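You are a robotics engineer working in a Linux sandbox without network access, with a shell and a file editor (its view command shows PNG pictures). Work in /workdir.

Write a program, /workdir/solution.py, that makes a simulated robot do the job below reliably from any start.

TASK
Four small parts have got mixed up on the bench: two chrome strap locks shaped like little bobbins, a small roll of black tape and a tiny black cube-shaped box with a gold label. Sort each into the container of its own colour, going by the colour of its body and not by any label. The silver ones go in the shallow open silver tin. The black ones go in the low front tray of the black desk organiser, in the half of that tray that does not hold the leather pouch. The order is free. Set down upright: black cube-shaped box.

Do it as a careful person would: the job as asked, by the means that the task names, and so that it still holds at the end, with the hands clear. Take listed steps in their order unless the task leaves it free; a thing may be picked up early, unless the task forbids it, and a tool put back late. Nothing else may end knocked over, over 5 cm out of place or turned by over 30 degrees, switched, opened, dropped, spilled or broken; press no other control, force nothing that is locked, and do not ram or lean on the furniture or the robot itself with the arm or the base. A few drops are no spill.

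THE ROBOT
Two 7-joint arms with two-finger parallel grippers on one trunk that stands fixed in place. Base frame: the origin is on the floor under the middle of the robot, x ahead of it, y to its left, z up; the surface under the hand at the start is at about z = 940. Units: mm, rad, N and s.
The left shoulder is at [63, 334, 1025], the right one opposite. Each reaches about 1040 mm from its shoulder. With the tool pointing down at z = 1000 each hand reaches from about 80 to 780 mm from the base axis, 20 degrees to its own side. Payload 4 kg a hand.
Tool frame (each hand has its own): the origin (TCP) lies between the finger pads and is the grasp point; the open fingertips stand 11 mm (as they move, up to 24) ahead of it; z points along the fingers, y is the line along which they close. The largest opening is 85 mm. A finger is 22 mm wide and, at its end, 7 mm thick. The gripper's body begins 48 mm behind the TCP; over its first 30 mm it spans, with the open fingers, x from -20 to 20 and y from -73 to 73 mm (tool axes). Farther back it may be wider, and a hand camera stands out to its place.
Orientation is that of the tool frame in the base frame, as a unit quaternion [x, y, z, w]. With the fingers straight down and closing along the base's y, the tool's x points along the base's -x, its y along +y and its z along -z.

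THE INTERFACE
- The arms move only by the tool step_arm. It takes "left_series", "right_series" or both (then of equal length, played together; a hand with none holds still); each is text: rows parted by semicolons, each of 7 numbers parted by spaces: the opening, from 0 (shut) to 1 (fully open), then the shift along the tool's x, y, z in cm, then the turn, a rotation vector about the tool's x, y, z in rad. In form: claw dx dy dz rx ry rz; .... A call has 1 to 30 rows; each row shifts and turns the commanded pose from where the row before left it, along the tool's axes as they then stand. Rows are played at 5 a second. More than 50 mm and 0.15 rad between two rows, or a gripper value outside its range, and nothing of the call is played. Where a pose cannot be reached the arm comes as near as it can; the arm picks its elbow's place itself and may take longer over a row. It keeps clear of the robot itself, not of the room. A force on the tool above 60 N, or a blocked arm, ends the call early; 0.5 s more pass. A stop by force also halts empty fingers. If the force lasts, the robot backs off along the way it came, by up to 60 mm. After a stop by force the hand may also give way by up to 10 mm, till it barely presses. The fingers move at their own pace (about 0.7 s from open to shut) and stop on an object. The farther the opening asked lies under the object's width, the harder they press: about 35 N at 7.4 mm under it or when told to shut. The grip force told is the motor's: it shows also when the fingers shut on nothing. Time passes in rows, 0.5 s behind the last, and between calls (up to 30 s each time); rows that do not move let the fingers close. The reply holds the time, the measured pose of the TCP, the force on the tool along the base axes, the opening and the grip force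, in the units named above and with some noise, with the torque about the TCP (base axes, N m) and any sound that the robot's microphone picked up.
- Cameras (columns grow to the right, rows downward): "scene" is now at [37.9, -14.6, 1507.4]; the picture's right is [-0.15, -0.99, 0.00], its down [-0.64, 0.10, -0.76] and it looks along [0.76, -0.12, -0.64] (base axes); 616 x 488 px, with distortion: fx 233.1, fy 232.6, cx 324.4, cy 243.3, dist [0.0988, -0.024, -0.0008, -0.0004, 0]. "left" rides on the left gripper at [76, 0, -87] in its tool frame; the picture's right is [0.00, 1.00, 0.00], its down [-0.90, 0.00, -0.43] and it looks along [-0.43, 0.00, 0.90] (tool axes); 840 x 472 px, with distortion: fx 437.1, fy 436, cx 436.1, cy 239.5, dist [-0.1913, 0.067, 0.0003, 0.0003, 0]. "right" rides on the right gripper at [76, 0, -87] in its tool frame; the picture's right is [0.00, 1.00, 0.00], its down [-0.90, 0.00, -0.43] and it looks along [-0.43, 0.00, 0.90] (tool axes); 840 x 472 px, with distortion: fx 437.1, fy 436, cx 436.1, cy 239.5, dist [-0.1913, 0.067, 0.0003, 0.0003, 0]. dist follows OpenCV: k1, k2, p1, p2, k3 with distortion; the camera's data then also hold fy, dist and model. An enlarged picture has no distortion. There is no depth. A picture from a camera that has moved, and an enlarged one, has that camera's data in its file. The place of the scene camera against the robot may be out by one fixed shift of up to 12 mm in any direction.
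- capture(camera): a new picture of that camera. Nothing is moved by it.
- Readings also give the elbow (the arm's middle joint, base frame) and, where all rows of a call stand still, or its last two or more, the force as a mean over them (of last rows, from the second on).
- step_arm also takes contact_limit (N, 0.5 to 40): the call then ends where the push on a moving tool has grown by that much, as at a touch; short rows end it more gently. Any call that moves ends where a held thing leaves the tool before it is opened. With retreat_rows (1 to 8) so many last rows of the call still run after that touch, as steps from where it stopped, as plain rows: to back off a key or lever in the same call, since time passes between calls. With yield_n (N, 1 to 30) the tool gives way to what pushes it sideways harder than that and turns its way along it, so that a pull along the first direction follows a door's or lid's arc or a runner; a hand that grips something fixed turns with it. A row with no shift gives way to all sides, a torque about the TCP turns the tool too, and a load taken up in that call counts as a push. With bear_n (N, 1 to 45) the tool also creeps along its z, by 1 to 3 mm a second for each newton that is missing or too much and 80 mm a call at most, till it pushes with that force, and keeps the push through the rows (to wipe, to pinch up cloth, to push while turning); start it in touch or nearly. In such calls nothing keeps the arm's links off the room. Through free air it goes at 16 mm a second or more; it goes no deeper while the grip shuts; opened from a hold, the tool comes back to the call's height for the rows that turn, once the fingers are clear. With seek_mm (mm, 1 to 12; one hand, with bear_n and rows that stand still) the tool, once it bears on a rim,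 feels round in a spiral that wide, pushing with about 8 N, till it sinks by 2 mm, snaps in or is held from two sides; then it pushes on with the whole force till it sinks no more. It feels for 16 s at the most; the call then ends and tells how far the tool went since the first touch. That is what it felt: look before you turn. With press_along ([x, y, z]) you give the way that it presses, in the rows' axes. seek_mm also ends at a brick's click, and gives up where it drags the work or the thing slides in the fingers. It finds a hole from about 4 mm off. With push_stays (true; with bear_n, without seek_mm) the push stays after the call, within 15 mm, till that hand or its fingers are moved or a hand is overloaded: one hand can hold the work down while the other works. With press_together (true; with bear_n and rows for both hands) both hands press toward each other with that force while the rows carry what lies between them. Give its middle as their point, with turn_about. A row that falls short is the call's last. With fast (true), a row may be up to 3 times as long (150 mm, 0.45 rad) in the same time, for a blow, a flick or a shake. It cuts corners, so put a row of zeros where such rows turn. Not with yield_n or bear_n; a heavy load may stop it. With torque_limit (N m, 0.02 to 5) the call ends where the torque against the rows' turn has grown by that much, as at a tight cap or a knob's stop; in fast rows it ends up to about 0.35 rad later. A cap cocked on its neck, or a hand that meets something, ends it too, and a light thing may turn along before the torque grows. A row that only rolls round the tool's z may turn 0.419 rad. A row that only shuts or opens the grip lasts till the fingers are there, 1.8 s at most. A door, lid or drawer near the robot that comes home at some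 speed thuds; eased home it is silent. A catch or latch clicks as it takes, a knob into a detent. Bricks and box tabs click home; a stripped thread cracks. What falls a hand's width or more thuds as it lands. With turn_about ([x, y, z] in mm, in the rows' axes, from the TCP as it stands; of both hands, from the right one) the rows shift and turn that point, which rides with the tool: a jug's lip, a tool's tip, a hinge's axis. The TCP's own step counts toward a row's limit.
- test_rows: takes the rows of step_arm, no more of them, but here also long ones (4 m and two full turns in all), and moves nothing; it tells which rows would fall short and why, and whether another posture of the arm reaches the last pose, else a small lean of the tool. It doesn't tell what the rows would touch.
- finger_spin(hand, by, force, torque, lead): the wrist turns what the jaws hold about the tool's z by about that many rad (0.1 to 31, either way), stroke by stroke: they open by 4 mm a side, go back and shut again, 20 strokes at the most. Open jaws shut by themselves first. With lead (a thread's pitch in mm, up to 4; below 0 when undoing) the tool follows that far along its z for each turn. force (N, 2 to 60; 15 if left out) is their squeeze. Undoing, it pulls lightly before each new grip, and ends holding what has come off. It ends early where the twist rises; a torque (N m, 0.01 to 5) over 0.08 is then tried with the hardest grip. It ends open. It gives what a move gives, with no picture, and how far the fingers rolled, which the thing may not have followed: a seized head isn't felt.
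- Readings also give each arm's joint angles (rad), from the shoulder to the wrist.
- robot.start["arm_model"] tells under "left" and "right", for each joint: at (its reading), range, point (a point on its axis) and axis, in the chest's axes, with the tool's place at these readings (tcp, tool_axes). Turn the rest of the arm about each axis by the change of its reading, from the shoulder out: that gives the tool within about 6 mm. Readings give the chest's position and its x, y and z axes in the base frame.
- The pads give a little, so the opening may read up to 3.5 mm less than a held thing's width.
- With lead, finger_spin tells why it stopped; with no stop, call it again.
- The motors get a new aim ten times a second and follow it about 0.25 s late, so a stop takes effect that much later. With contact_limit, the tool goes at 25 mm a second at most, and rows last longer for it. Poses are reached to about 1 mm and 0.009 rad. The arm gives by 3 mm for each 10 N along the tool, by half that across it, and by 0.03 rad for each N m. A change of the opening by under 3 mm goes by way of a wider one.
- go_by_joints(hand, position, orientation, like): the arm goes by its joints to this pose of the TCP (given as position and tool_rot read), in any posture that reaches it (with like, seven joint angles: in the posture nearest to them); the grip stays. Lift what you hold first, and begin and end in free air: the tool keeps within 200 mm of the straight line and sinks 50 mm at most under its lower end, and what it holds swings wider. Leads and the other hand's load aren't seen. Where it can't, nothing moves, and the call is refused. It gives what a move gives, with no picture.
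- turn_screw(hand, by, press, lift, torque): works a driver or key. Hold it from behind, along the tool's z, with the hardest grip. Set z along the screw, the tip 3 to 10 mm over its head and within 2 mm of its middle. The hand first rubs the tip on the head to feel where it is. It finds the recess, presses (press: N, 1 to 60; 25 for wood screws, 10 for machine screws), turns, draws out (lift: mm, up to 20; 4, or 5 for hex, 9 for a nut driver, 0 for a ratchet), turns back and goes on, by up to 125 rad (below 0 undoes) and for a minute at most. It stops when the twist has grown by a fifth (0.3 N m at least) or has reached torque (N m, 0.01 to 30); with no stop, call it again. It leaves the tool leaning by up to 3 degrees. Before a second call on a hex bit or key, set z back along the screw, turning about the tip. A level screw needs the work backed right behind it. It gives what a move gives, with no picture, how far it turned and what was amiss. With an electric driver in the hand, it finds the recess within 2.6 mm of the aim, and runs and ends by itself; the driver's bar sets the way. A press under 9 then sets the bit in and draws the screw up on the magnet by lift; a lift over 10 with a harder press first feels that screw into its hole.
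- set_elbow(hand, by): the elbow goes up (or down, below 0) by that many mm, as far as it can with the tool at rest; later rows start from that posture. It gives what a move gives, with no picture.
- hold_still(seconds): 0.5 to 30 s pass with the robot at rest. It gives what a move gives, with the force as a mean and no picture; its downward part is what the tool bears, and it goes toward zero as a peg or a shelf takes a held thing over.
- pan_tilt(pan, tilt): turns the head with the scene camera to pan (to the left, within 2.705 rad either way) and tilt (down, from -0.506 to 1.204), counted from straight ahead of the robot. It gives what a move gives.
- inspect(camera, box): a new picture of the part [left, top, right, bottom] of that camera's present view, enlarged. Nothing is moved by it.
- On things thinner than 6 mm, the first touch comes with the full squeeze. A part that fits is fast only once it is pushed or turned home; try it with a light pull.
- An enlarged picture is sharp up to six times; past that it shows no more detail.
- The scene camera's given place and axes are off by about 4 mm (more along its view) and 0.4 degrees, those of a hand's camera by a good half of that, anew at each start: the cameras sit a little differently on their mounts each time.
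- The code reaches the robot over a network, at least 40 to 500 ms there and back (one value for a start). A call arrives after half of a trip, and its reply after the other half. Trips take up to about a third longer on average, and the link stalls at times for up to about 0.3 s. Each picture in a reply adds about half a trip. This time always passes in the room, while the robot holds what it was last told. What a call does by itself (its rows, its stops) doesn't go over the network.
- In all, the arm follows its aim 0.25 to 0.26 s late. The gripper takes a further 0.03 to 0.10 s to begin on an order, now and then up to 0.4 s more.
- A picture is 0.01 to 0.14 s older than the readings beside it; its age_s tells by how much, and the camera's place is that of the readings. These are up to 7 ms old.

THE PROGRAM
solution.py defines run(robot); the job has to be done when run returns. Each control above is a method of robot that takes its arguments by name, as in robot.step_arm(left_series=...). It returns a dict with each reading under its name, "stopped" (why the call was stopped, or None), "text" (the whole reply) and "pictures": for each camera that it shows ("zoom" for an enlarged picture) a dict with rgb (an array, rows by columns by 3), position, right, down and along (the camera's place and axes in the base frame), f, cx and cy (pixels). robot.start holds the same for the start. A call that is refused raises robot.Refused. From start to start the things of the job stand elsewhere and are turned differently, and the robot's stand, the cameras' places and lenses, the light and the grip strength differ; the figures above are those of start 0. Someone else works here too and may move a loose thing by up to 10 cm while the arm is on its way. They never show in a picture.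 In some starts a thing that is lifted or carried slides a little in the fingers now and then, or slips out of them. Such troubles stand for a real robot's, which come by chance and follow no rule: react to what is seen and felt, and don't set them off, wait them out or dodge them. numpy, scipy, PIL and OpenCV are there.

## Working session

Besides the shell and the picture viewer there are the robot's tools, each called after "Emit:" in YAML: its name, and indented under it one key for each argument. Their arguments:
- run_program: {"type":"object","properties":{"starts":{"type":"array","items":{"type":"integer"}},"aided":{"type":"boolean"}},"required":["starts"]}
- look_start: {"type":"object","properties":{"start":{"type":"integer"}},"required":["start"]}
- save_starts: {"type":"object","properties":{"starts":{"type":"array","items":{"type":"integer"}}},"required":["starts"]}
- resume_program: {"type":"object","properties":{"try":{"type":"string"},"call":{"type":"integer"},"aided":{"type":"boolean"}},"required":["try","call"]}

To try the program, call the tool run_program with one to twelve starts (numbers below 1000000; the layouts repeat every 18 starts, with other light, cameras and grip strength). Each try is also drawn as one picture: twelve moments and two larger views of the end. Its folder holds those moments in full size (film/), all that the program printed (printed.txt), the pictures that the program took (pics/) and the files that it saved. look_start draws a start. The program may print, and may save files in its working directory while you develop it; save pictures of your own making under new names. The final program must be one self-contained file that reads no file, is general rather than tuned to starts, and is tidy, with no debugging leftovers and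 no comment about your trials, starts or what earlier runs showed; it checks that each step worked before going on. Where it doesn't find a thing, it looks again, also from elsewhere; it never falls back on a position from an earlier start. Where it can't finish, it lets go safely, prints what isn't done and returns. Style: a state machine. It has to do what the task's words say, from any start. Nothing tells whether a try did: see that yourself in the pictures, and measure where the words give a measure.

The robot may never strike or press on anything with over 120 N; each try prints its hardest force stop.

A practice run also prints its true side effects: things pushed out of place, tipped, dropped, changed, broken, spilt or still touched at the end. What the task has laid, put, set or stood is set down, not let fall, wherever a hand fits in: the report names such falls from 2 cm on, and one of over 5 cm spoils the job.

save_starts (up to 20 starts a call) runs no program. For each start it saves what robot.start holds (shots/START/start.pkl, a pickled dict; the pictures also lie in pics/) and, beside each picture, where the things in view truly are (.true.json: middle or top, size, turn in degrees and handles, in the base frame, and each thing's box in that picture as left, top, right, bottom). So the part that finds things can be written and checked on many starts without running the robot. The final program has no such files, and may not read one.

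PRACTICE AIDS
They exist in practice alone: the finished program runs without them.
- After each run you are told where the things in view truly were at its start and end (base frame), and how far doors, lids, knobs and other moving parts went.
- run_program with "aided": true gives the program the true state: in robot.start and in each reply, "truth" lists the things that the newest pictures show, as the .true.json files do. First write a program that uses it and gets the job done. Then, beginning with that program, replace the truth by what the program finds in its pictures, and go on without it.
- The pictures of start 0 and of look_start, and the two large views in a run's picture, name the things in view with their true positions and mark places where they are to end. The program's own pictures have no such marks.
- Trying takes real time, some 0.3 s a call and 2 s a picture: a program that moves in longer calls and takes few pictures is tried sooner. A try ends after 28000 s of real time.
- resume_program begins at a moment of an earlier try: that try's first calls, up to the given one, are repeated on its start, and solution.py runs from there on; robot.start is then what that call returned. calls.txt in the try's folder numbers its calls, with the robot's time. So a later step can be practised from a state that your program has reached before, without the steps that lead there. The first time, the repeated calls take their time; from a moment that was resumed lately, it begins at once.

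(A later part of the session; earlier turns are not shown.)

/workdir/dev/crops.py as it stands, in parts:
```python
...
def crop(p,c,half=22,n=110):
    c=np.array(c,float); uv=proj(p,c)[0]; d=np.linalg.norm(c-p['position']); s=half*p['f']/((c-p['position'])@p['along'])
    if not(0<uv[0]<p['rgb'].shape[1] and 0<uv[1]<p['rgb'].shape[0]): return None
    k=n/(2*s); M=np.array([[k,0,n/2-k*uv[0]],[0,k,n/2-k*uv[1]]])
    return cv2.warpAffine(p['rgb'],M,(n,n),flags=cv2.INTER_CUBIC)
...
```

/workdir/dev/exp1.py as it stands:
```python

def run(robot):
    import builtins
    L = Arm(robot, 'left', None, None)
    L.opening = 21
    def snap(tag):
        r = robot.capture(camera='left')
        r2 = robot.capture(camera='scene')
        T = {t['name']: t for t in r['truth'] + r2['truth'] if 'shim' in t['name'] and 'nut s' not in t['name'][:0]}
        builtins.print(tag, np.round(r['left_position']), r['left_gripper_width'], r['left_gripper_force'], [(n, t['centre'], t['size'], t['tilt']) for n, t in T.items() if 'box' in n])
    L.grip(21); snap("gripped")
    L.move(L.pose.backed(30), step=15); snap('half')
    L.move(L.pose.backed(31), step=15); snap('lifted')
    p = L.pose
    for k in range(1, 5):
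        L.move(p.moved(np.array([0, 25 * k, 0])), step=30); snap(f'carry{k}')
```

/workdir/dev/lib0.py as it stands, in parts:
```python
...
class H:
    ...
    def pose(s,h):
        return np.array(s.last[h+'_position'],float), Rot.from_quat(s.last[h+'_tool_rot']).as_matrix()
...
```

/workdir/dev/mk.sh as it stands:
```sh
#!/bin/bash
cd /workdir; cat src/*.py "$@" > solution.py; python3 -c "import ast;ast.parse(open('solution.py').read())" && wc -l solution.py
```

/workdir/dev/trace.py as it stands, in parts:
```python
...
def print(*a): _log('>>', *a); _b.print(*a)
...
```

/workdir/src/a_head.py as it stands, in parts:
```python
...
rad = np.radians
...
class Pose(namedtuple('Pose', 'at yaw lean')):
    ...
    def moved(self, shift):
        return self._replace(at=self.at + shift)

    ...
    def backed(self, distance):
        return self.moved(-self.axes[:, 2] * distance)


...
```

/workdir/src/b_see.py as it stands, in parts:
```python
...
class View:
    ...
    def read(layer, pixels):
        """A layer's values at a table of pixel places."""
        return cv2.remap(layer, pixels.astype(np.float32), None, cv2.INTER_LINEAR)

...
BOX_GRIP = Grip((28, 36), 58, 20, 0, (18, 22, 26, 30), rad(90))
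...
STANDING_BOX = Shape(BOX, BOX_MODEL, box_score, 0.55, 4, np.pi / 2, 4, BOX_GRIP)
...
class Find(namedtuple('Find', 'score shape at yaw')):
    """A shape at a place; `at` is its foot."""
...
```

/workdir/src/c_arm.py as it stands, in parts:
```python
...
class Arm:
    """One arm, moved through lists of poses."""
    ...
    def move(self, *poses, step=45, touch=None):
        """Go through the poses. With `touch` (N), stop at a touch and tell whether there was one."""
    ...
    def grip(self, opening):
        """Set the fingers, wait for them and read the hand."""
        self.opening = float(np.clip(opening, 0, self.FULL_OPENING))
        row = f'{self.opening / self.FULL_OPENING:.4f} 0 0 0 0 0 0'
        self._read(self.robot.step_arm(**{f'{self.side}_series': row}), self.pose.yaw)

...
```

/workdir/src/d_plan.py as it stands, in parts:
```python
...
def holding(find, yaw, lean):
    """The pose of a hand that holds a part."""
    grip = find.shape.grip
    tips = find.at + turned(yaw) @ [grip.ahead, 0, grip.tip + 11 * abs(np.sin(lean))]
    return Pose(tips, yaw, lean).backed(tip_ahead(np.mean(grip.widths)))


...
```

Emit:
resume_program:
  try: "010_start3"
  call: 69
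  aided: true

```text
start 3: the program crashed; ended at 137 s after 3 calls; force stops 0; side effects: shim box is still touched; shim box lid is still touched; picture: runs/011_start3/film.png
truly, at the start (base frame, mm): chrome strap lock middle [540.0, -88.0, 952.0], turned 22.0 degrees; pick tin middle [643.0, -93.0, 950.0], turned -10.0 degrees; chrome strap lock middle [299.0, -390.0, 952.0], turned 159.0 degrees; roll of black tape middle [377.0, -339.0, 949.0], turned -17.0 degrees; organiser front tray top [766.0, 210.0, 944.0], turned 0.0 degrees; black shim box middle [470.0, -270.0, 959.0], turned 0.0 degrees; tremolo arm middle [506.0, 122.0, 1040.0], turned to 0.1 degrees (shut 0.0, open -100.0); first string fine tuner middle [431.0, 81.0, 1011.0], turned to -0.0 degrees (shut -900.0, open 900.0); second string fine tuner middle [420.0, 82.0, 1010.0], turned to -0.0 degrees (shut -900.0, open 900.0); third string fine tuner middle [410.0, 84.0, 1010.0], turned to -0.0 degrees (shut -900.0, open 900.0); fourth string fine tuner middle [399.0, 85.0, 1010.0], turned to -0.0 degrees (shut -900.0, open 900.0); guitar tone knob middle [519.0, 68.0, 1004.0], turned to 300.0 degrees (shut 0.0, open 300.0); fifth string fine tuner middle [389.0, 86.0, 1010.0], turned to -0.0 degrees (shut -900.0, open 900.0); guitar volume knob middle [485.0, 114.0, 1009.0], turned to 0.0 degrees (shut 0.0, open 300.0); sixth string fine tuner middle [378.0, 87.0, 1010.0], turned to -0.0 degrees (shut -900.0, open 900.0); seventh string fine tuner middle [368.0, 88.0, 1011.0], turned to -0.0 degrees (shut -900.0, open 900.0)
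truly, at the end (base frame, mm): chrome strap lock middle [659.0, -98.0, 956.0], turned 53.0 degrees; pick tin middle [643.0, -93.0, 950.0], turned -10.0 degrees; chrome strap lock middle [624.0, -94.0, 956.0], turned 175.0 degrees; roll of black tape middle [767.0, 236.0, 957.0], turned 27.0 degrees; organiser front tray top [766.0, 210.0, 944.0], turned 0.0 degrees; black shim box middle [470.0, -271.0, 959.0], turned -1.0 degrees; black shim box lid middle [470.0, -271.0, 981.0], turned -1.0 degrees; red lead plug middle [530.0, -358.0, 947.0], turned 0.0 degrees; purple block battery middle [530.0, -170.0, 948.0], turned 20.0 degrees; tuner input socket middle [588.0, -270.0, 958.0], turned to 0.0 degrees (shut 0.0, open 360.0); tuner power key middle [627.0, -279.0, 977.0], slid to -0.0 (shut 0.0, open 2.0); blue bench tuner middle [648.0, -235.0, 958.0], turned -90.0 degrees; tuner battery lid middle [685.0, -235.0, 978.0], turned to -0.0 degrees (shut 0.0, open 110.0); ribbed cream cloth middle [399.0, -22.0, 949.0], its own corners [[340.0, 20.0, 956.0], [478.0, -14.0, 947.0], [456.0, -76.0, 945.0], [320.0, -25.0, 946.0]], 92% lying open; pale green cloth middle [292.0, -9.0, 949.0], its own corners [[304.0, 29.0, 945.0], [340.0, -2.0, 965.0], [284.0, -60.0, 943.0], [240.0, -14.0, 946.0]], 98% lying open; red pick middle [819.0, -302.0, 941.0], turned 0.0 degrees
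truly, parts that move: tremolo arm turns from 0 (shut) to -100 (open) degrees: 0.1 at the start, 0.1 to 0.1 on the way, 0.1 at the end; first string fine tuner turns from -900 (shut) to 900 (open) degrees: -0 at the start, -0 to -0 on the way, -0 at the end; second string fine tuner turns from -900 (shut) to 900 (open) degrees: -0 at the start, -0 to -0 on the way, -0 at the end; third string fine tuner turns from -900 (shut) to 900 (open) degrees: -0 at the start, -0 to -0 on the way, -0 at the end; fourth string fine tuner turns from -900 (shut) to 900 (open) degrees: -0 at the start, -0 to -0 on the way, -0 at the end; guitar tone knob turns from 0 (shut) to 300 (open) degrees: 300 at the start, 300 to 300 on the way, 300 at the end; fifth string fine tuner turns from -900 (shut) to 900 (open) degrees: -0 at the start, -0 to -0 on the way, -0 at the end; guitar volume knob turns from 0 (shut) to 300 (open) degrees: 0 at the start, 0 to 0 on the way, 0 at the end
Traceback (most recent call last):
  File "solution.py", line 1235, in run
    L.grip(21); snap("gripped")
                ~~~~^^^^^^^^^^^
  File "solution.py", line 1234, in snap
    builtins.print(tag, np.round(r['left_position']), r['left_gripper_width'], r['left_gripper_force'], [(n, t['centre'], t['size'], t['tilt']) for n, t in T.items() if 'box' in n])
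                                 ~^^^^^^^^^^^^^^^^^
KeyError: 'left_position'
```

```bash
cd /workdir; python3 - <<'E'
s=open('dev/exp1.py').read()
s=s.replace("np.round(r['left_position']), r['left_gripper_width'], r['left_gripper_force'],","np.round(L.pose.at), L.width,")
open('dev/exp1.py','w').write(s)
E
dev/mk.sh dev/exp1.py
```

```text
1240 solution.py
```

Emit:
resume_program:
  try: "010_start3"
  call: 69
  aided: true

```text
start 3: the program ran to its end; ended at 144 s after 21 calls; force stops 0; side effects: shim box is still touched; shim box lid is still touched; picture: runs/012_start3/film.png
truly, at the start (base frame, mm): chrome strap lock middle [540.0, -88.0, 952.0], turned 22.0 degrees; pick tin middle [643.0, -93.0, 950.0], turned -10.0 degrees; chrome strap lock middle [299.0, -390.0, 952.0], turned 159.0 degrees; roll of black tape middle [377.0, -339.0, 949.0], turned -17.0 degrees; organiser front tray top [766.0, 210.0, 944.0], turned 0.0 degrees; black shim box middle [470.0, -270.0, 959.0], turned 0.0 degrees; tremolo arm middle [506.0, 122.0, 1040.0], turned to 0.1 degrees (shut 0.0, open -100.0); first string fine tuner middle [431.0, 81.0, 1011.0], turned to -0.0 degrees (shut -900.0, open 900.0); second string fine tuner middle [420.0, 82.0, 1010.0], turned to -0.0 degrees (shut -900.0, open 900.0); third string fine tuner middle [410.0, 84.0, 1010.0], turned to -0.0 degrees (shut -900.0, open 900.0); fourth string fine tuner middle [399.0, 85.0, 1010.0], turned to -0.0 degrees (shut -900.0, open 900.0); guitar tone knob middle [519.0, 68.0, 1004.0], turned to 300.0 degrees (shut 0.0, open 300.0); fifth string fine tuner middle [389.0, 86.0, 1010.0], turned to -0.0 degrees (shut -900.0, open 900.0); guitar volume knob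 middle [485.0, 114.0, 1009.0], turned to 0.0 degrees (shut 0.0, open 300.0); sixth string fine tuner middle [378.0, 87.0, 1010.0], turned to -0.0 degrees (shut -900.0, open 900.0); seventh string fine tuner middle [368.0, 88.0, 1011.0], turned to -0.0 degrees (shut -900.0, open 900.0)
truly, at the end (base frame, mm): chrome strap lock middle [659.0, -98.0, 956.0], turned 53.0 degrees; pick tin middle [643.0, -93.0, 950.0], turned -10.0 degrees; chrome strap lock middle [624.0, -94.0, 956.0], turned 175.0 degrees; organiser front tray top [766.0, 210.0, 944.0], turned 0.0 degrees; black shim box middle [446.0, -171.0, 1015.0], turned -1.0 degrees; black shim box lid middle [446.0, -171.0, 1037.0], turned -1.0 degrees; ribbed cream cloth middle [399.0, -22.0, 949.0], its own corners [[340.0, 20.0, 956.0], [478.0, -14.0, 947.0], [456.0, -76.0, 945.0], [320.0, -25.0, 946.0]], 92% lying open; tuner input socket middle [588.0, -270.0, 958.0], turned to 0.0 degrees (shut 0.0, open 360.0); strap button middle [393.0, 8.0, 966.0], turned to -0.0 degrees (shut 0.0, open 360.0); blue bench tuner middle [648.0, -235.0, 958.0], turned -90.0 degrees; red lead plug middle [530.0, -358.0, 947.0], turned 0.0 degrees; pale green cloth middle [292.0, -9.0, 949.0], its own corners [[304.0, 29.0, 945.0], [340.0, -2.0, 965.0], [284.0, -60.0, 943.0], [240.0, -14.0, 946.0]], 98% lying open; guitar tone knob middle [519.0, 68.0, 1004.0], turned to 300.0 degrees (shut 0.0, open 300.0); scrap of clear film middle [553.0, 36.0, 945.0], turned 20.0 degrees; tuner battery lid middle [685.0, -235.0, 978.0], turned to -0.0 degrees (shut 0.0, open 110.0); seventh string fine tuner middle [368.0, 88.0, 1011.0], turned to -0.0 degrees (shut -900.0, open 900.0)
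truly, parts that move: tremolo arm turns from 0 (shut) to -100 (open) degrees: 0.1 at the start, 0.1 to 0.1 on the way, 0.1 at the end; first string fine tuner turns from -900 (shut) to 900 (open) degrees: -0 at the start, -0 to -0 on the way, -0 at the end; second string fine tuner turns from -900 (shut) to 900 (open) degrees: -0 at the start, -0 to -0 on the way, -0 at the end; third string fine tuner turns from -900 (shut) to 900 (open) degrees: -0 at the start, -0 to -0 on the way, -0 at the end; fourth string fine tuner turns from -900 (shut) to 900 (open) degrees: -0 at the start, -0 to -0 on the way, -0 at the end; guitar tone knob turns from 0 (shut) to 300 (open) degrees: 300 at the start, 300 to 300 on the way, 300 at the end; fifth string fine tuner turns from -900 (shut) to 900 (open) degrees: -0 at the start, -0 to -0 on the way, -0 at the end; guitar volume knob turns from 0 (shut) to 300 (open) degrees: 0 at the start, 0 to 0 on the way, 0 at the end
gripped [ 464. -271.  986.] 32.0 [('black shim box', [470.0, -271.0, 959.0], [32.0, 32.0, 38.0], 0), ('black shim box lid', [470.0, -271.0, 981.0], [32.0, 32.0, 6.0], 0)]
half [ 452. -270. 1014.] 32.0 [('black shim box', [458.0, -271.0, 986.0], [32.0, 32.0, 38.0], 0), ('black shim box lid', [459.0, -271.0, 1008.0], [32.0, 32.0, 6.0], 0)]
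lifted [ 439. -270. 1042.] 32.0 [('black shim box', [446.0, -270.0, 1015.0], [32.0, 32.0, 38.0], 0), ('black shim box lid', [446.0, -270.0, 1037.0], [32.0, 32.0, 6.0], 0)]
carry1 [ 438. -244. 1040.] 32.0 [('black shim box', [445.0, -244.0, 1013.0], [32.0, 32.0, 38.0], 0), ('black shim box lid', [445.0, -244.0, 1035.0], [32.0, 32.0, 6.0], 0)]
carry2 [ 437. -220. 1042.] 32.0 [('black shim box', [445.0, -219.0, 1015.0], [32.0, 32.0, 38.0], 0), ('black shim box lid', [445.0, -219.0, 1037.0], [32.0, 32.0, 6.0], 0)]
carry3 [ 440. -194. 1044.] 32.0 [('black shim box', [446.0, -194.0, 1016.0], [32.0, 32.0, 38.0], 0), ('black shim box lid', [446.0, -194.0, 1038.0], [32.0, 32.0, 6.0], 0)]
carry4 [ 439. -171. 1043.] 32.0 [('black shim box', [446.0, -171.0, 1015.0], [32.0, 32.0, 38.0], 0), ('black shim box lid', [446.0, -171.0, 1037.0], [32.0, 32.0, 6.0], 0)]
```

```bash
cd /workdir; grep -l "left the tool" runs/*/log.txt runs/*/printed.txt; grep -B3 -A6 "left the tool" runs/00[5-7]*/log.txt | cut -c1-330 | head -90
```

```text
runs/007_start12/log.txt
runs/007_start12/log.txt-   right t=46.1 goal [ 267.5 -121.5 1020.2] y30 l16 err [ 1.7 -0.5 -0.7] ang 0.2 w 12.2 g 28.9 F [ 0.6  0.5 -0.1] q [ 0.56 -0.18 -0.26  2.14  0.04  0.91  2.83] elb 1436.0 
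runs/007_start12/log.txt-   lifted {'name': 'chrome strap lock', 'centre': [275.0, -119.0, 996.0], 'size': [18.0, 18.0, 24.0], 'yaw': 27.0, 'tilt': 0, 'foot_top_z': [984.0, 1008.0]}
runs/007_start12/log.txt-INHAND chrome strap lock [ 0. -0. 24.] 0 12.2 46.1
runs/007_start12/log.txt:   right t=49.1 goal [ 708.9  -60.8 1029.8] y0 l16 err [-167.5  -23.2   -0.6] ang 11.0 w 1.9 g 0.1 F [ 0.2 -0.5 -2.1] q [ 0.43  0.39 -0.13  1.46  0.17  1.04  2.72] elb 1411.6 stopped in row 12 (right hand): the held thing left the tool; the commanded pose is now the measured one
runs/007_start12/log.txt-SLIP
runs/007_start12/log.txt-   right t=51.7 goal [ 521.6  -86.9 1096.9] y11 l16 err [-3.4 -1.1 -0.7] ang 0.6 w 1.9 g 0.2 F [ 0.6 -0.5 -0.2] q [ 0.43  0.31 -0.15  1.37  0.15  1.21  2.74] elb 1426.3 
runs/007_start12/log.txt-   right t=53.3 grip 85 w 85.2 g 0.0 F [-0.5 -0.9  0. ] 
```

```bash
cd /workdir; python3 - <<'E'
s=open('dev/exp1.py').read()
i=s.index("    L.move(L.pose.backed(30)")
s=s[:i]+'''    L.move(L.pose.backed(62), step=15); snap('lifted')
    p = L.pose
    for k, d in enumerate([(0,60),(0,120),(40,150),(100,150),(160,150),(100,150),(40,150),(0,120),(0,60),(0,0)]):
        try:
            L.move(p.moved(np.array([*d, 0])), step=30)
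        except Setback as e: builtins.print(e)
        snap(f'carry{k}')
'''
open('dev/exp1.py','w').write(s)
E
dev/mk.sh dev/exp1.py
```

```text
1242 solution.py
```

Emit:
resume_program:
  try: "010_start3"
  call: 69
  aided: true

```text
start 3: the program ran to its end; ended at 152 s after 36 calls; force stops 0; side effects: shim box lid came off; shim box is still touched; shim box lid is still touched; picture: runs/013_start3/film.png
truly, at the start (base frame, mm): chrome strap lock middle [540.0, -88.0, 952.0], turned 22.0 degrees; pick tin middle [643.0, -93.0, 950.0], turned -10.0 degrees; chrome strap lock middle [299.0, -390.0, 952.0], turned 159.0 degrees; roll of black tape middle [377.0, -339.0, 949.0], turned -17.0 degrees; organiser front tray top [766.0, 210.0, 944.0], turned 0.0 degrees; black shim box middle [470.0, -270.0, 959.0], turned 0.0 degrees; tremolo arm middle [506.0, 122.0, 1040.0], turned to 0.1 degrees (shut 0.0, open -100.0); first string fine tuner middle [431.0, 81.0, 1011.0], turned to -0.0 degrees (shut -900.0, open 900.0); second string fine tuner middle [420.0, 82.0, 1010.0], turned to -0.0 degrees (shut -900.0, open 900.0); third string fine tuner middle [410.0, 84.0, 1010.0], turned to -0.0 degrees (shut -900.0, open 900.0); fourth string fine tuner middle [399.0, 85.0, 1010.0], turned to -0.0 degrees (shut -900.0, open 900.0); guitar tone knob middle [519.0, 68.0, 1004.0], turned to 300.0 degrees (shut 0.0, open 300.0); fifth string fine tuner middle [389.0, 86.0, 1010.0], turned to -0.0 degrees (shut -900.0, open 900.0); guitar volume knob middle [485.0, 114.0, 1009.0], turned to 0.0 degrees (shut 0.0, open 300.0); sixth string fine tuner middle [378.0, 87.0, 1010.0], turned to -0.0 degrees (shut -900.0, open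 900.0); seventh string fine tuner middle [368.0, 88.0, 1011.0], turned to -0.0 degrees (shut -900.0, open 900.0)
truly, at the end (base frame, mm): chrome strap lock middle [659.0, -98.0, 956.0], turned 53.0 degrees; pick tin middle [643.0, -93.0, 950.0], turned -10.0 degrees; chrome strap lock middle [624.0, -94.0, 956.0], turned 175.0 degrees; roll of black tape middle [767.0, 236.0, 957.0], turned 27.0 degrees; organiser front tray top [766.0, 210.0, 944.0], turned 0.0 degrees; black shim box middle [445.0, -271.0, 1004.0], turned 0.0 degrees; black shim box lid middle [446.0, -271.0, 1033.0], turned 0.0 degrees; purple block battery middle [530.0, -170.0, 948.0], turned 20.0 degrees; red lead plug middle [530.0, -358.0, 947.0], turned 0.0 degrees; tuner power key middle [627.0, -279.0, 977.0], slid to -0.0 (shut 0.0, open 2.0); blue bench tuner middle [648.0, -235.0, 958.0], turned -90.0 degrees; tuner battery lid middle [685.0, -235.0, 978.0], turned to -0.0 degrees (shut 0.0, open 110.0); ribbed cream cloth middle [399.0, -22.0, 949.0], its own corners [[340.0, 20.0, 956.0], [478.0, -14.0, 947.0], [456.0, -76.0, 945.0], [320.0, -25.0, 946.0]], 92% lying open; pale green cloth middle [292.0, -9.0, 949.0], its own corners [[304.0, 29.0, 945.0], [340.0, -2.0, 965.0], [284.0, -60.0, 943.0], [240.0, -14.0, 946.0]], 98% lying open; scrap of clear film middle [553.0, 36.0, 945.0], turned 20.0 degrees; black lead plug middle [771.0, -464.0, 1162.0], turned -90.0 degrees
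truly, parts that move: tremolo arm turns from 0 (shut) to -100 (open) degrees: 0.1 at the start, 0.1 to 0.1 on the way, 0.1 at the end; first string fine tuner turns from -900 (shut) to 900 (open) degrees: -0 at the start, -0 to -0 on the way, -0 at the end; second string fine tuner turns from -900 (shut) to 900 (open) degrees: -0 at the start, -0 to -0 on the way, -0 at the end; third string fine tuner turns from -900 (shut) to 900 (open) degrees: -0 at the start, -0 to -0 on the way, -0 at the end; fourth string fine tuner turns from -900 (shut) to 900 (open) degrees: -0 at the start, -0 to -0 on the way, -0 at the end; guitar tone knob turns from 0 (shut) to 300 (open) degrees: 300 at the start, 300 to 300 on the way, 300 at the end; fifth string fine tuner turns from -900 (shut) to 900 (open) degrees: -0 at the start, -0 to -0 on the way, -0 at the end; guitar volume knob turns from 0 (shut) to 300 (open) degrees: 0 at the start, 0 to 0 on the way, 0 at the end
gripped [ 464. -271.  986.] 32.0 [('black shim box', [470.0, -271.0, 959.0], [32.0, 32.0, 38.0], 0), ('black shim box lid', [470.0, -271.0, 981.0], [32.0, 32.0, 6.0], 0)]
lifted [ 440. -271. 1042.] 32.0 [('black shim box', [447.0, -271.0, 1015.0], [32.0, 32.0, 38.0], 0), ('black shim box lid', [447.0, -271.0, 1037.0], [32.0, 32.0, 6.0], 0)]
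carry0 [ 439. -211. 1044.] 32.0 [('black shim box', [446.0, -211.0, 1016.0], [32.0, 32.0, 38.0], 0), ('black shim box lid', [446.0, -211.0, 1038.0], [32.0, 32.0, 6.0], 0)]
carry1 [ 438. -151. 1042.] 32.0 [('black shim box', [445.0, -151.0, 1014.0], [32.0, 32.0, 38.0], 0), ('black shim box lid', [445.0, -151.0, 1036.0], [32.0, 32.0, 6.0], 0)]
carry2 [ 479. -120. 1042.] 32.0 [('black shim box', [486.0, -120.0, 1014.0], [32.0, 32.0, 38.0], 0), ('black shim box lid', [486.0, -120.0, 1036.0], [32.0, 32.0, 6.0], 0)]
carry3 [ 540. -121. 1040.] 32.0 [('black shim box', [547.0, -121.0, 1013.0], [32.0, 32.0, 38.0], 0), ('black shim box lid', [547.0, -121.0, 1035.0], [32.0, 32.0, 6.0], 0)]
carry4 [ 599. -122. 1041.] 32.0 [('black shim box', [606.0, -122.0, 1014.0], [32.0, 32.0, 38.0], 0), ('black shim box lid', [606.0, -122.0, 1035.0], [32.0, 32.0, 6.0], 0)]
carry5 [ 540. -121. 1042.] 32.0 [('black shim box', [547.0, -121.0, 1014.0], [32.0, 32.0, 38.0], 0), ('black shim box lid', [547.0, -121.0, 1036.0], [32.0, 32.0, 6.0], 0)]
carry6 [ 482. -118. 1042.] 32.0 [('black shim box', [489.0, -119.0, 1015.0], [32.0, 32.0, 38.0], 0), ('black shim box lid', [489.0, -119.0, 1037.0], [32.0, 32.0, 6.0], 0)]
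carry7 [ 441. -151. 1041.] 32.0 [('black shim box', [448.0, -151.0, 1002.0], [32.0, 32.0, 38.0], 2), ('black shim box lid', [448.0, -151.0, 1032.0], [32.0, 32.0, 6.0], 0)]
carry8 [ 441. -212. 1043.] 32.0 [('black shim box', [448.0, -212.0, 1004.0], [32.0, 32.0, 38.0], 2), ('black shim box lid', [448.0, -212.0, 1034.0], [32.0, 32.0, 6.0], 0)]
carry9 [ 439. -271. 1043.] 32.0 [('black shim box', [445.0, -271.0, 1004.0], [32.0, 32.0, 38.0], 2), ('black shim box lid', [446.0, -271.0, 1033.0], [32.0, 32.0, 6.0], 0)]
```

```bash
cd /workdir; for d in runs/005* runs/006* runs/007*; do echo "$d: $(grep INHAND $d/log.txt | sed -e 's/INHAND //; s/chrome strap //; s/roll of black //; s/black shim //' | tr '\n' '|' | tr -s ' ' | cut -c1-420)"; done
```

```text
runs/005_start0: 
runs/006_start1: 
runs/006_start2: 
runs/006_start3: 
runs/006_start4: 
runs/006_start5: 
runs/006_start6: 
runs/006_start7: 
runs/006_start8: 
runs/006_start9: 
runs/007_start10: lock [-0. -0. 25.] 0 11.9 21.0|lock [-0. -0. 25.] 0 11.9 22.8|lock [ 0. 0. 25.] 0 11.9 25.6|lock [ 1. -1. 26.] 1 12.1 49.6|lock [ 1. 0. 26.] 1 12.1 51.2|lock [ 1. 0. 26.] 1 11.8 56.7|tape [ 1. -0. 19.] 0 50.0 94.9|tape [ 1. -0. 18.] 0 50.0 97.2|tape [ 1. -1. 19.] 0 50.0 106.6|box [ 1. -0. 28.] 0 32.1 131.7|box [ 2. -0. 28.] 0 32.1 133.4|box [ 2. 0. 28.] 0 32.1 141.5|
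runs/007_start11: lock [ 1. -0. 21.] 0 11.5 21.9|lock [ 1. -0. 21.] 0 11.5 23.6|lock [ 1. -0. 21.] 0 11.5 25.8|lock [-1. 0. 23.] 1 11.8 48.7|lock [-1. -0. 22.] 1 11.8 50.1|lock [-1. -0. 23.] 1 11.8 54.7|tape [ 3. -1. 19.] 0 49.7 90.7|tape [ 3. 0. 18.] 0 49.7 92.4|tape [ 3. 0. 19.] 0 49.7 101.3|box [ 1. -0. 29.] 0 32.2 125.4|box [ 2. -0. 30.] 0 32.2 126.8|box [ 1. -1. 29.] 0 32.2 134.7|
runs/007_start12: lock [-0. 0. 23.] 0 11.6 19.5|lock [-1. -0. 24.] 0 11.6 20.9|lock [-0. -0. 23.] 0 11.6 24.6|lock [-0. 0. 24.] 0 12.2 44.7|lock [ 0. -0. 24.] 0 12.2 46.1|
runs/007_start13: lock [ 0. -0. 26.] 0 11.8 21.3|lock [ 0. 0. 26.] 0 11.8 22.7|lock [ 1. -0. 26.] 0 11.8 25.3|lock [-2. 0. 26.] 0 12.1 45.7|lock [-1. 0. 26.] 0 12.1 47.1|lock [-1. -0. 26.] 0 12.1 50.7|tape [ 3. -0. 20.] 0 49.3 84.0|tape [ 2. -0. 20.] 0 49.3 85.4|tape [ 4. 0. 26.] 0 49.0 93.6|box [ 2. -0. 28.] 0 32.3 115.0|box [ 2. 0. 28.] 0 32.3 116.5|box [ 2. 0. 28.] 0 32.3 123.7|
runs/007_start14: lock [-2. 0. 22.] 0 11.6 18.4|lock [-1. 0. 21.] 0 11.6 19.9|lock [-2. 0. 21.] 0 11.6 23.1|lock [-1. 0. 24.] 0 11.4 41.8|lock [-1. -1. 24.] 0 11.4 43.1|lock [-0. 0. 23.] 0 11.4 47.8|tape [ 1. 0. 18.] 0 49.9 77.9|tape [ 1. -0. 18.] 0 49.9 79.4|tape [ 1. 0. 18.] 0 49.9 86.5|box [ 4. -0. 27.] 0 32.0 107.7|box [ 3. 0. 27.] 0 32.0 109.1|box [ 4. -0. 27.] 0 32.0 116.0|
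runs/007_start15: lock [ 1. 0. 26.] 0 12.2 21.1|lock [ 1. 0. 26.] 0 12.2 22.6|lock [ 2. -0. 26.] 0 12.2 27.1|lock [-0. -0. 27.] 0 11.8 47.2|lock [ 0. -0. 27.] 0 11.8 48.8|lock [-0. -0. 27.] 1 11.8 52.7|tape [ 1. 0. 19.] 0 49.5 86.2|tape [ 0. 0. 19.] 0 49.5 87.7|tape [ 1. 1. 19.] 0 49.5 96.7|box [ 4. 0. 30.] 0 32.0 119.2|box [ 4. -0. 30.] 0 32.0 120.8|box [ 4. -0. 30.] 0 32.0 128.4|
runs/007_start16: lock [ 1. 0. 25.] 0 11.8 19.3|lock [ 1. 0. 26.] 0 11.8 20.7|lock [ 1. 0. 26.] 0 11.8 25.2|lock [ 2. 1. 24.] 0 12.1 45.9|lock [ 2. 0. 24.] 0 12.1 47.3|lock [ 1. 0. 24.] 0 12.1 51.4|tape [ 2. 0. 18.] 0 49.7 78.0|tape [ 1. 0. 18.] 0 49.7 79.3|tape [ 2. -0. 18.] 0 49.7 86.7|box [ 2. 0. 29.] 0 32.3 104.9|box [ 2. 0. 28.] 0 32.3 106.0|box [ 2. 0. 29.] 0 32.3 112.2|
runs/007_start17: lock [ 1. 0. 29.] 0 11.5 22.8|lock [ 2. -0. 29.] 0 11.5 24.1|lock [ 1. -1. 29.] 0 11.5 26.6|lock [-2. 1. 23.] 0 11.8 46.2|lock [-1. 0. 23.] 0 11.8 47.6|lock [-1. 0. 23.] 0 11.8 51.8|tape [ 1. -0. 17.] 0 49.4 80.6|tape [ 2. 0. 17.] 0 49.4 82.1|tape [ 2. 1. 20.] 0 49.4 89.5|box [ 1. 0. 28.] 0 32.1 110.0|box [ 1. 0. 28.] 0 32.1 111.3|box [ 1. 0. 28.] 0 32.1 118.0|
runs/007_start21: lock [-1. -0. 21.] 0 12.1 18.6|lock [-1. -0. 21.] 0 12.1 20.1|lock [-1. -0. 21.] 0 12.1 21.9|lock [ 3. -0. 21.] 0 11.1 41.6|lock [ 3. 0. 21.] 0 11.1 43.1|lock [ 3. 0. 22.] 0 11.1 47.5|tape [ 3. -0. 18.] 0 49.4 77.7|tape [ 3. 0. 18.] 0 49.4 79.3|tape [ 4. 0. 18.] 0 49.4 87.5|box [ 3. -1. 29.] 0 32.0 108.0|box [ 3. 0. 29.] 0 32.0 109.5|box [ 2. 0. 29.] 0 32.0 116.3|
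runs/007_start22: lock [ 1. 0. 21.] 0 11.5 30.6|lock [ 1. -1. 21.] 0 11.5 32.0|lock [ 1. 0. 21.] 1 11.5 35.2|lock [ 0. 0. 22.] 0 11.7 51.9|lock [ 1. 0. 22.] 0 11.7 53.4|lock [-0. 0. 21.] 0 11.7 56.8|tape [ 2. 0. 18.] 0 49.7 83.2|tape [ 2. 0. 18.] 0 49.7 84.6|tape [ 2. 0. 18.] 0 49.7 91.8|box [ 0. 0. 27.] 0 31.9 111.1|box [-1. -0. 27.] 0 31.9 112.5|box [ 0. -0. 27.] 0 31.9 119.0|grep: runs/005_start0/log.txt: No such file or directory
grep: runs/006_start1/log.txt: No such file or directory
grep: runs/006_start2/log.txt: No such file or directory
grep: runs/006_start3/log.txt: No such file or directory
grep: runs/006_start4/log.txt: No such file or directory
grep: runs/006_start5/log.txt: No such file or directory
grep: runs/006_start6/log.txt: No such file or directory
grep: runs/006_start7/log.txt: No such file or directory
grep: runs/006_start8/log.txt: No such file or directory
grep: runs/006_start9/log.txt: No such file or directory
```

View /workdir/runs/013_start3/film.png

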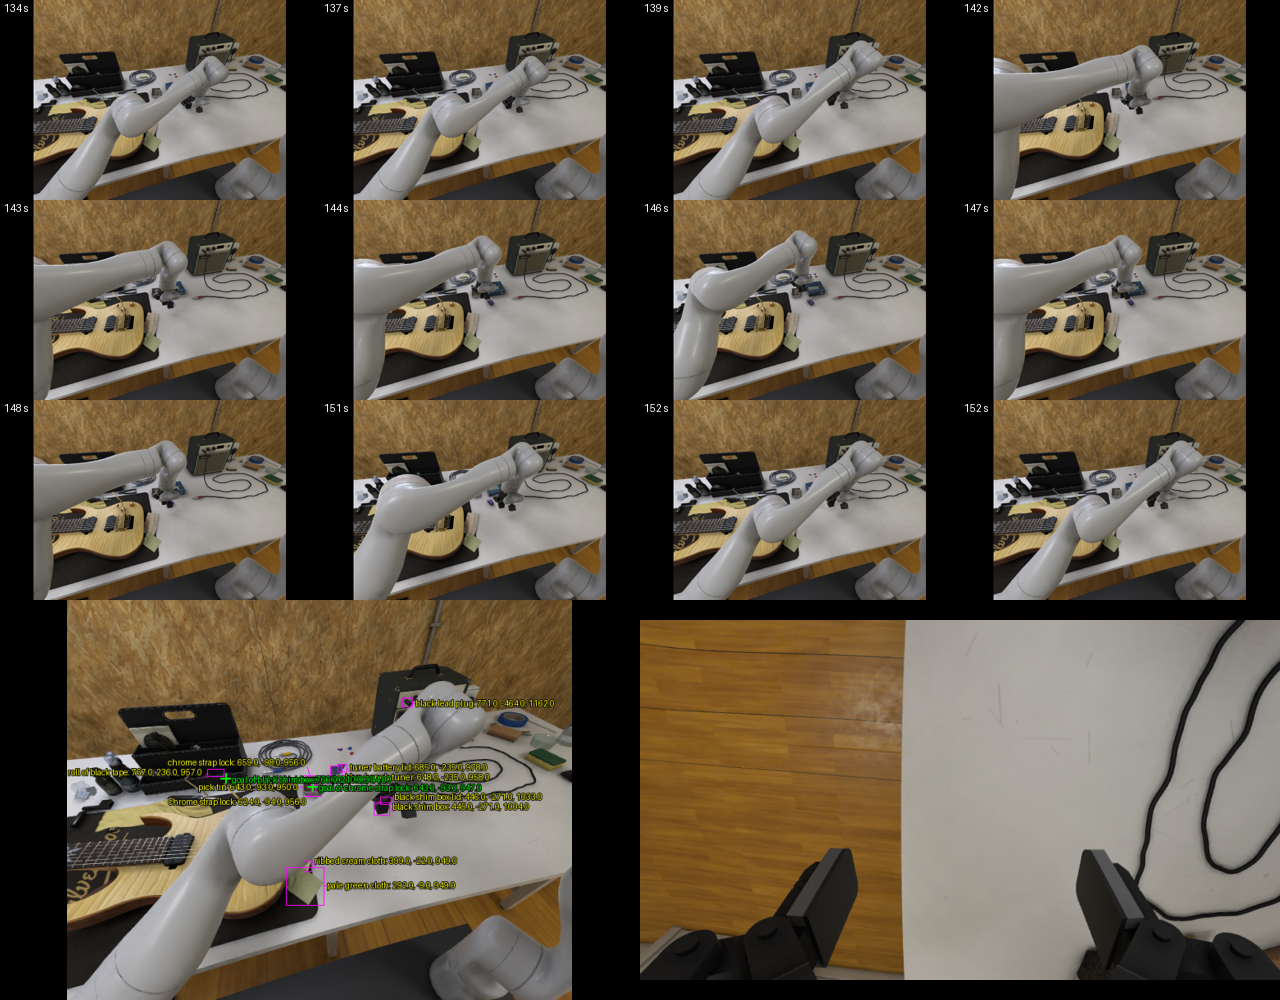

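```bash
cd /workdir; ls runs/013_start3/pics | grep left.png | tr '\n' ' '; python3 - <<'E'
from PIL import Image
import glob
fs=sorted(glob.glob('runs/013_start3/pics/*_left.png'))
fs=[fs[-5],fs[-3]]
W=Image.new('RGB',(1200,720))
for i,f in enumerate(fs):
    im=Image.open(f).crop((286,112,586,472)).resize((600,720),Image.LANCZOS).point(lambda v:255*(v/255)**0.6)
    W.paste(im,(600*i,0))
W.save('/tmp/a.png')
E
```

```text
089_left.png 092_left.png 095_left.png 098_left.png 101_left.png 104_left.png 107_left.png 110_left.png 113_left.png 116_left.png 119_left.png 122_left.png 
```

View /tmp/a.png

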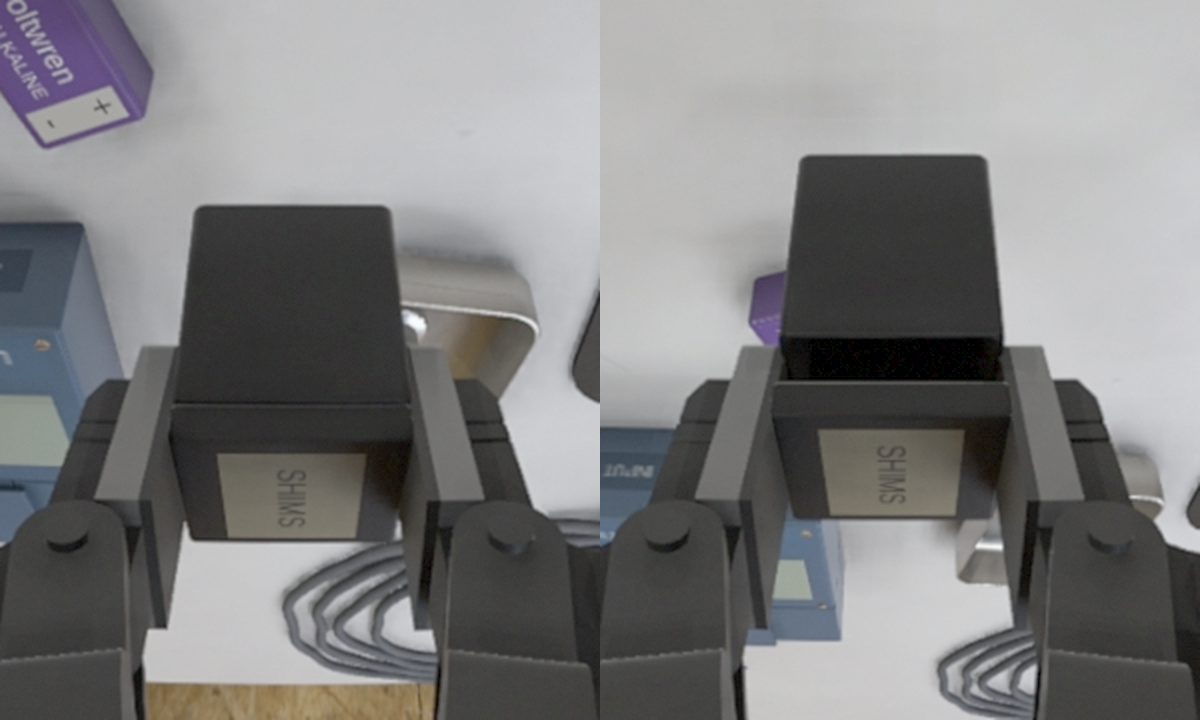

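```bash
cd /workdir; cat > dev/exp2.py <<'E'

import builtins
TIP, LEAN, AHEAD, SQ = 3, 14, 0, 21
def run(robot):
    P = builtins.print
    last = {}
    r0 = Arm._read
    def rd(s, reply, y):
        r0(s, reply, y); last['r'] = reply
    Arm._read = rd
    L = Arm(robot, 'left', None, None)
    L.grip(58)
    T = {t['name']: t for t in robot.capture(camera='left')['truth']}
    c = np.array(T['black shim box']['centre']); c[2] = 940
    L.move(L.pose.backed(30), step=15)
    T = {t['name']: t for t in robot.capture(camera='left')['truth']}
    shape = STANDING_BOX._replace(grip=BOX_GRIP._replace(tip=TIP, ahead=AHEAD))
    g = holding(Find(1, shape, c, 0.), 0., rad(LEAN))
    L.move(g.backed(50), step=15); L.move(g, step=5, touch=6); L.grip(SQ)
    robot.capture(camera='left')
    old = [None]
    def snap(tag):
        T = {t['name']: t for t in last['r']['truth']}
        b, l = (T.get(n) for n in ('black shim box', 'black shim box lid'))
        rel = np.r_[np.array(b['centre']) - L.pose.at, np.array(l['centre']) - b['centre'] if l else [0, 0, 22]]
        if old[0] is None or abs(rel - old[0]).max() > 1.6:
            P(tag, last['r']['time'], rel.round(), b['tilt'], l and l['tilt'], L.width, last['r']['left_gripper_force'], last['r']['stopped']); old[0] = rel
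            robot.capture(camera='left')
        return abs(rel[2]) > 55
    snap('gripped')
    L.move(L.pose.backed(62), step=15); snap('lifted')
    p = L.pose
    for k, d in enumerate([(0,150),(160,150),(0,150),(0,0)] * 8):
        try:
            L.move(p.moved(np.array([*d, 0])), step=30)
        except Setback as e: P(e)
        if snap(f'carry{k}'): break
    P('end', last['r']['time'])
E
dev/mk.sh dev/exp2.py
```

```text
1262 solution.py
```

Emit:
resume_program:
  try: "010_start3"
  call: 69
  aided: true

```text
start 3: the program crashed; ended at 146 s after 10 calls; force stops 0; side effects: shim box is still touched; shim box lid is still touched; picture: runs/014_start3/film.png
truly, at the start (base frame, mm): chrome strap lock middle [540.0, -88.0, 952.0], turned 22.0 degrees; pick tin middle [643.0, -93.0, 950.0], turned -10.0 degrees; chrome strap lock middle [299.0, -390.0, 952.0], turned 159.0 degrees; roll of black tape middle [377.0, -339.0, 949.0], turned -17.0 degrees; organiser front tray top [766.0, 210.0, 944.0], turned 0.0 degrees; black shim box middle [470.0, -270.0, 959.0], turned 0.0 degrees; tremolo arm middle [506.0, 122.0, 1040.0], turned to 0.1 degrees (shut 0.0, open -100.0); first string fine tuner middle [431.0, 81.0, 1011.0], turned to -0.0 degrees (shut -900.0, open 900.0); second string fine tuner middle [420.0, 82.0, 1010.0], turned to -0.0 degrees (shut -900.0, open 900.0); third string fine tuner middle [410.0, 84.0, 1010.0], turned to -0.0 degrees (shut -900.0, open 900.0); fourth string fine tuner middle [399.0, 85.0, 1010.0], turned to -0.0 degrees (shut -900.0, open 900.0); guitar tone knob middle [519.0, 68.0, 1004.0], turned to 300.0 degrees (shut 0.0, open 300.0); fifth string fine tuner middle [389.0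, 86.0, 1010.0], turned to -0.0 degrees (shut -900.0, open 900.0); guitar volume knob middle [485.0, 114.0, 1009.0], turned to 0.0 degrees (shut 0.0, open 300.0); sixth string fine tuner middle [378.0, 87.0, 1010.0], turned to -0.0 degrees (shut -900.0, open 900.0); seventh string fine tuner middle [368.0, 88.0, 1011.0], turned to -0.0 degrees (shut -900.0, open 900.0)
truly, at the end (base frame, mm): chrome strap lock middle [659.0, -98.0, 956.0], turned 53.0 degrees; pick tin middle [643.0, -93.0, 950.0], turned -10.0 degrees; chrome strap lock middle [624.0, -94.0, 956.0], turned 175.0 degrees; roll of black tape middle [767.0, 236.0, 957.0], turned 27.0 degrees; organiser front tray top [766.0, 210.0, 944.0], turned 0.0 degrees; black shim box middle [456.0, -268.0, 1007.0], turned 0.0 degrees; black shim box lid middle [456.0, -268.0, 1028.0], turned 0.0 degrees; purple block battery middle [530.0, -170.0, 948.0], turned 20.0 degrees; red lead plug middle [530.0, -358.0, 947.0], turned 0.0 degrees; tuner input socket middle [588.0, -270.0, 958.0], turned to 0.0 degrees (shut 0.0, open 360.0); blue bench tuner middle [648.0, -235.0, 958.0], turned -90.0 degrees; tuner battery lid middle [685.0, -235.0, 978.0], turned to -0.0 degrees (shut 0.0, open 110.0); pale green cloth middle [292.0, -9.0, 949.0], its own corners [[304.0, 29.0, 945.0], [340.0, -2.0, 965.0], [284.0, -60.0, 943.0], [240.0, -14.0, 946.0]], 98% lying open; guitar tone knob middle [519.0, 68.0, 1004.0], turned to 300.0 degrees (shut 0.0, open 300.0); floating bridge middle [401.0, 107.0, 1002.0], turned to 0.0 degrees (shut 0.0, open 11.0); guitar volume knob middle [485.0, 114.0, 1009.0], turned to 0.0 degrees (shut 0.0, open 300.0)
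truly, parts that move: tremolo arm turns from 0 (shut) to -100 (open) degrees: 0.1 at the start, 0.1 to 0.1 on the way, 0.1 at the end; first string fine tuner turns from -900 (shut) to 900 (open) degrees: -0 at the start, -0 to -0 on the way, -0 at the end; second string fine tuner turns from -900 (shut) to 900 (open) degrees: -0 at the start, -0 to -0 on the way, -0 at the end; third string fine tuner turns from -900 (shut) to 900 (open) degrees: -0 at the start, -0 to -0 on the way, -0 at the end; fourth string fine tuner turns from -900 (shut) to 900 (open) degrees: -0 at the start, -0 to -0 on the way, -0 at the end; guitar tone knob turns from 0 (shut) to 300 (open) degrees: 300 at the start, 300 to 300 on the way, 300 at the end; fifth string fine tuner turns from -900 (shut) to 900 (open) degrees: -0 at the start, -0 to -0 on the way, -0 at the end; guitar volume knob turns from 0 (shut) to 300 (open) degrees: 0 at the start, 0 to 0 on the way, 0 at the end
gripped 143.7 [  7.   0. -10.   0.   0.  21.] 0 0 32.1 27.3 None
Traceback (most recent call last):
  File "solution.py", line 1255, in run
    L.move(L.pose.backed(62), step=15); snap('lifted')
    ~~~~~~^^^^^^^^^^^^^^^^^^^^^^^^^^^^
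  File "solution.py", line 572, in move
    raise Setback(reply['stopped'] or f'the {self.side} arm fell short')
<run_path>.Setback: the left arm fell short
```

```bash
cd /workdir; python3 - <<'E'
s=open('dev/exp2.py').read()
s=s.replace("L.move(L.pose.backed(62), step=15); snap('lifted')","L.move(L.pose.backed(20), L.pose.backed(60).moved([0,40,0]), step=15); snap('lifted')")
s=s.replace("[(0,150),(160,150),(0,150),(0,0)]","[(0,120),(160,120),(0,120),(0,0)]")
open('dev/exp2.py','w').write(s)
E
dev/mk.sh dev/exp2.py
```

```text
1262 solution.py
```

Emit:
resume_program:
  try: "010_start3"
  call: 69
  aided: true

```text
start 3: the program ran to its end; ended at 203 s after 42 calls; force stops 0; side effects: shim box is still touched; shim box lid is still touched; picture: runs/015_start3/film.png
truly, at the start (base frame, mm): chrome strap lock middle [540.0, -88.0, 952.0], turned 22.0 degrees; pick tin middle [643.0, -93.0, 950.0], turned -10.0 degrees; chrome strap lock middle [299.0, -390.0, 952.0], turned 159.0 degrees; roll of black tape middle [377.0, -339.0, 949.0], turned -17.0 degrees; organiser front tray top [766.0, 210.0, 944.0], turned 0.0 degrees; black shim box middle [470.0, -270.0, 959.0], turned 0.0 degrees; tremolo arm middle [506.0, 122.0, 1040.0], turned to 0.1 degrees (shut 0.0, open -100.0); first string fine tuner middle [431.0, 81.0, 1011.0], turned to -0.0 degrees (shut -900.0, open 900.0); second string fine tuner middle [420.0, 82.0, 1010.0], turned to -0.0 degrees (shut -900.0, open 900.0); third string fine tuner middle [410.0, 84.0, 1010.0], turned to -0.0 degrees (shut -900.0, open 900.0); fourth string fine tuner middle [399.0, 85.0, 1010.0], turned to -0.0 degrees (shut -900.0, open 900.0); guitar tone knob middle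 [519.0, 68.0, 1004.0], turned to 300.0 degrees (shut 0.0, open 300.0); fifth string fine tuner middle [389.0, 86.0, 1010.0], turned to -0.0 degrees (shut -900.0, open 900.0); guitar volume knob middle [485.0, 114.0, 1009.0], turned to 0.0 degrees (shut 0.0, open 300.0); sixth string fine tuner middle [378.0, 87.0, 1010.0], turned to -0.0 degrees (shut -900.0, open 900.0); seventh string fine tuner middle [368.0, 88.0, 1011.0], turned to -0.0 degrees (shut -900.0, open 900.0)
truly, at the end (base frame, mm): pick tin middle [643.0, -93.0, 950.0], turned -10.0 degrees; roll of black tape middle [767.0, 236.0, 957.0], turned 27.0 degrees; black shim box middle [456.0, -232.0, 1017.0], turned 0.0 degrees; black shim box lid middle [456.0, -232.0, 1038.0], turned 0.0 degrees; purple block battery middle [530.0, -170.0, 948.0], turned 20.0 degrees; tuner input socket middle [588.0, -270.0, 958.0], turned to 0.0 degrees (shut 0.0, open 360.0); red lead plug middle [530.0, -358.0, 947.0], turned 0.0 degrees; blue bench tuner middle [648.0, -235.0, 958.0], turned -90.0 degrees; ribbed cream cloth middle [399.0, -22.0, 949.0], its own corners [[340.0, 20.0, 956.0], [478.0, -14.0, 947.0], [456.0, -76.0, 945.0], [320.0, -25.0, 946.0]], 92% lying open; strap button middle [393.0, 8.0, 966.0], turned to -0.0 degrees (shut 0.0, open 360.0); pale green cloth middle [292.0, -9.0, 949.0], its own corners [[304.0, 29.0, 945.0], [340.0, -2.0, 965.0], [284.0, -60.0, 943.0], [240.0, -14.0, 946.0]], 98% lying open; guitar lead middle [600.0, -668.0, 959.0]; blue lead plug middle [762.0, 42.0, 947.0], turned 0.0 degrees; black pliers middle [695.0, 106.0, 945.0], turned -90.0 degrees; pliers handle middle [717.0, 98.0, 945.0], turned to -0.0 degrees (shut 0.0, open 25.0)
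truly, parts that move: tremolo arm turns from 0 (shut) to -100 (open) degrees: 0.1 at the start, 0.1 to 0.1 on the way, 0.1 at the end; first string fine tuner turns from -900 (shut) to 900 (open) degrees: -0 at the start, -0 to -0 on the way, -0 at the end; second string fine tuner turns from -900 (shut) to 900 (open) degrees: -0 at the start, -0 to -0 on the way, -0 at the end; third string fine tuner turns from -900 (shut) to 900 (open) degrees: -0 at the start, -0 to -0 on the way, -0 at the end; fourth string fine tuner turns from -900 (shut) to 900 (open) degrees: -0 at the start, -0 to -0 on the way, -0 at the end; guitar tone knob turns from 0 (shut) to 300 (open) degrees: 300 at the start, 300 to 300 on the way, 300 at the end; fifth string fine tuner turns from -900 (shut) to 900 (open) degrees: -0 at the start, -0 to -0 on the way, -0 at the end; guitar volume knob turns from 0 (shut) to 300 (open) degrees: 0 at the start, 0 to 0 on the way, 0 at the end
gripped 143.8 [  6.   0. -10.   0.   0.  21.] 0 0 32.1 27.2 None
end 203.1
```

```bash
cd /workdir; sed -i 's/^TIP, LEAN, AHEAD, SQ = .*/TIP, LEAN, AHEAD, SQ = 20, 22, 0, 21/' dev/exp2.py; dev/mk.sh dev/exp2.py; for s in 1 2 4 5 6 7; do grep -A3 "^GRASP" runs/010_start$s/log.txt | tail -4 | cut -c1-130 | sed -n 3p; done
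```

```text
1262 solution.py
    grip left t=133.3 goal (21,) at [ 416 -270  988] y-0 l18 w 32.1 g 41.6 F [1.0, 0.9, 1.0] q [ 1.05  0.96 -0.4   0.6   0.62  1.5
    grip left t=128.2 goal (21,) at [ 463 -271  986] y0 l26 w 32.0 g 36.6 F [0.9, 0.0, 0.1] q [ 1.06  0.98 -0.35  0.61  0.72  1.44
    grip left t=157.4 goal (21,) at [ 412 -267  986] y-0 l18 w 32.0 g 21.8 F [0.1, 0.1, 0.9] q [ 1.03  0.96 -0.48  0.63  0.69  1.5
    grip left t=131.0 goal (21,) at [ 413 -220  986] y-1 l18 w 32.0 g 27.7 F [-0.8, -0.1, 1.1] q [ 0.92  0.83 -0.52  0.93  0.69  1
    grip left t=121.7 goal (21,) at [ 511 -220  984] y-2 l22 w 31.8 g 39.9 F [0.3, -0.1, -0.9] q [ 0.89  0.92 -0.4   0.72  0.67  1
    grip left t=169.7 goal (21,) at [ 461 -269  986] y0 l26 w 31.7 g 26.5 F [0.4, 0.5, -0.1] q [ 1.03  0.98 -0.43  0.64  0.79  1.4
```

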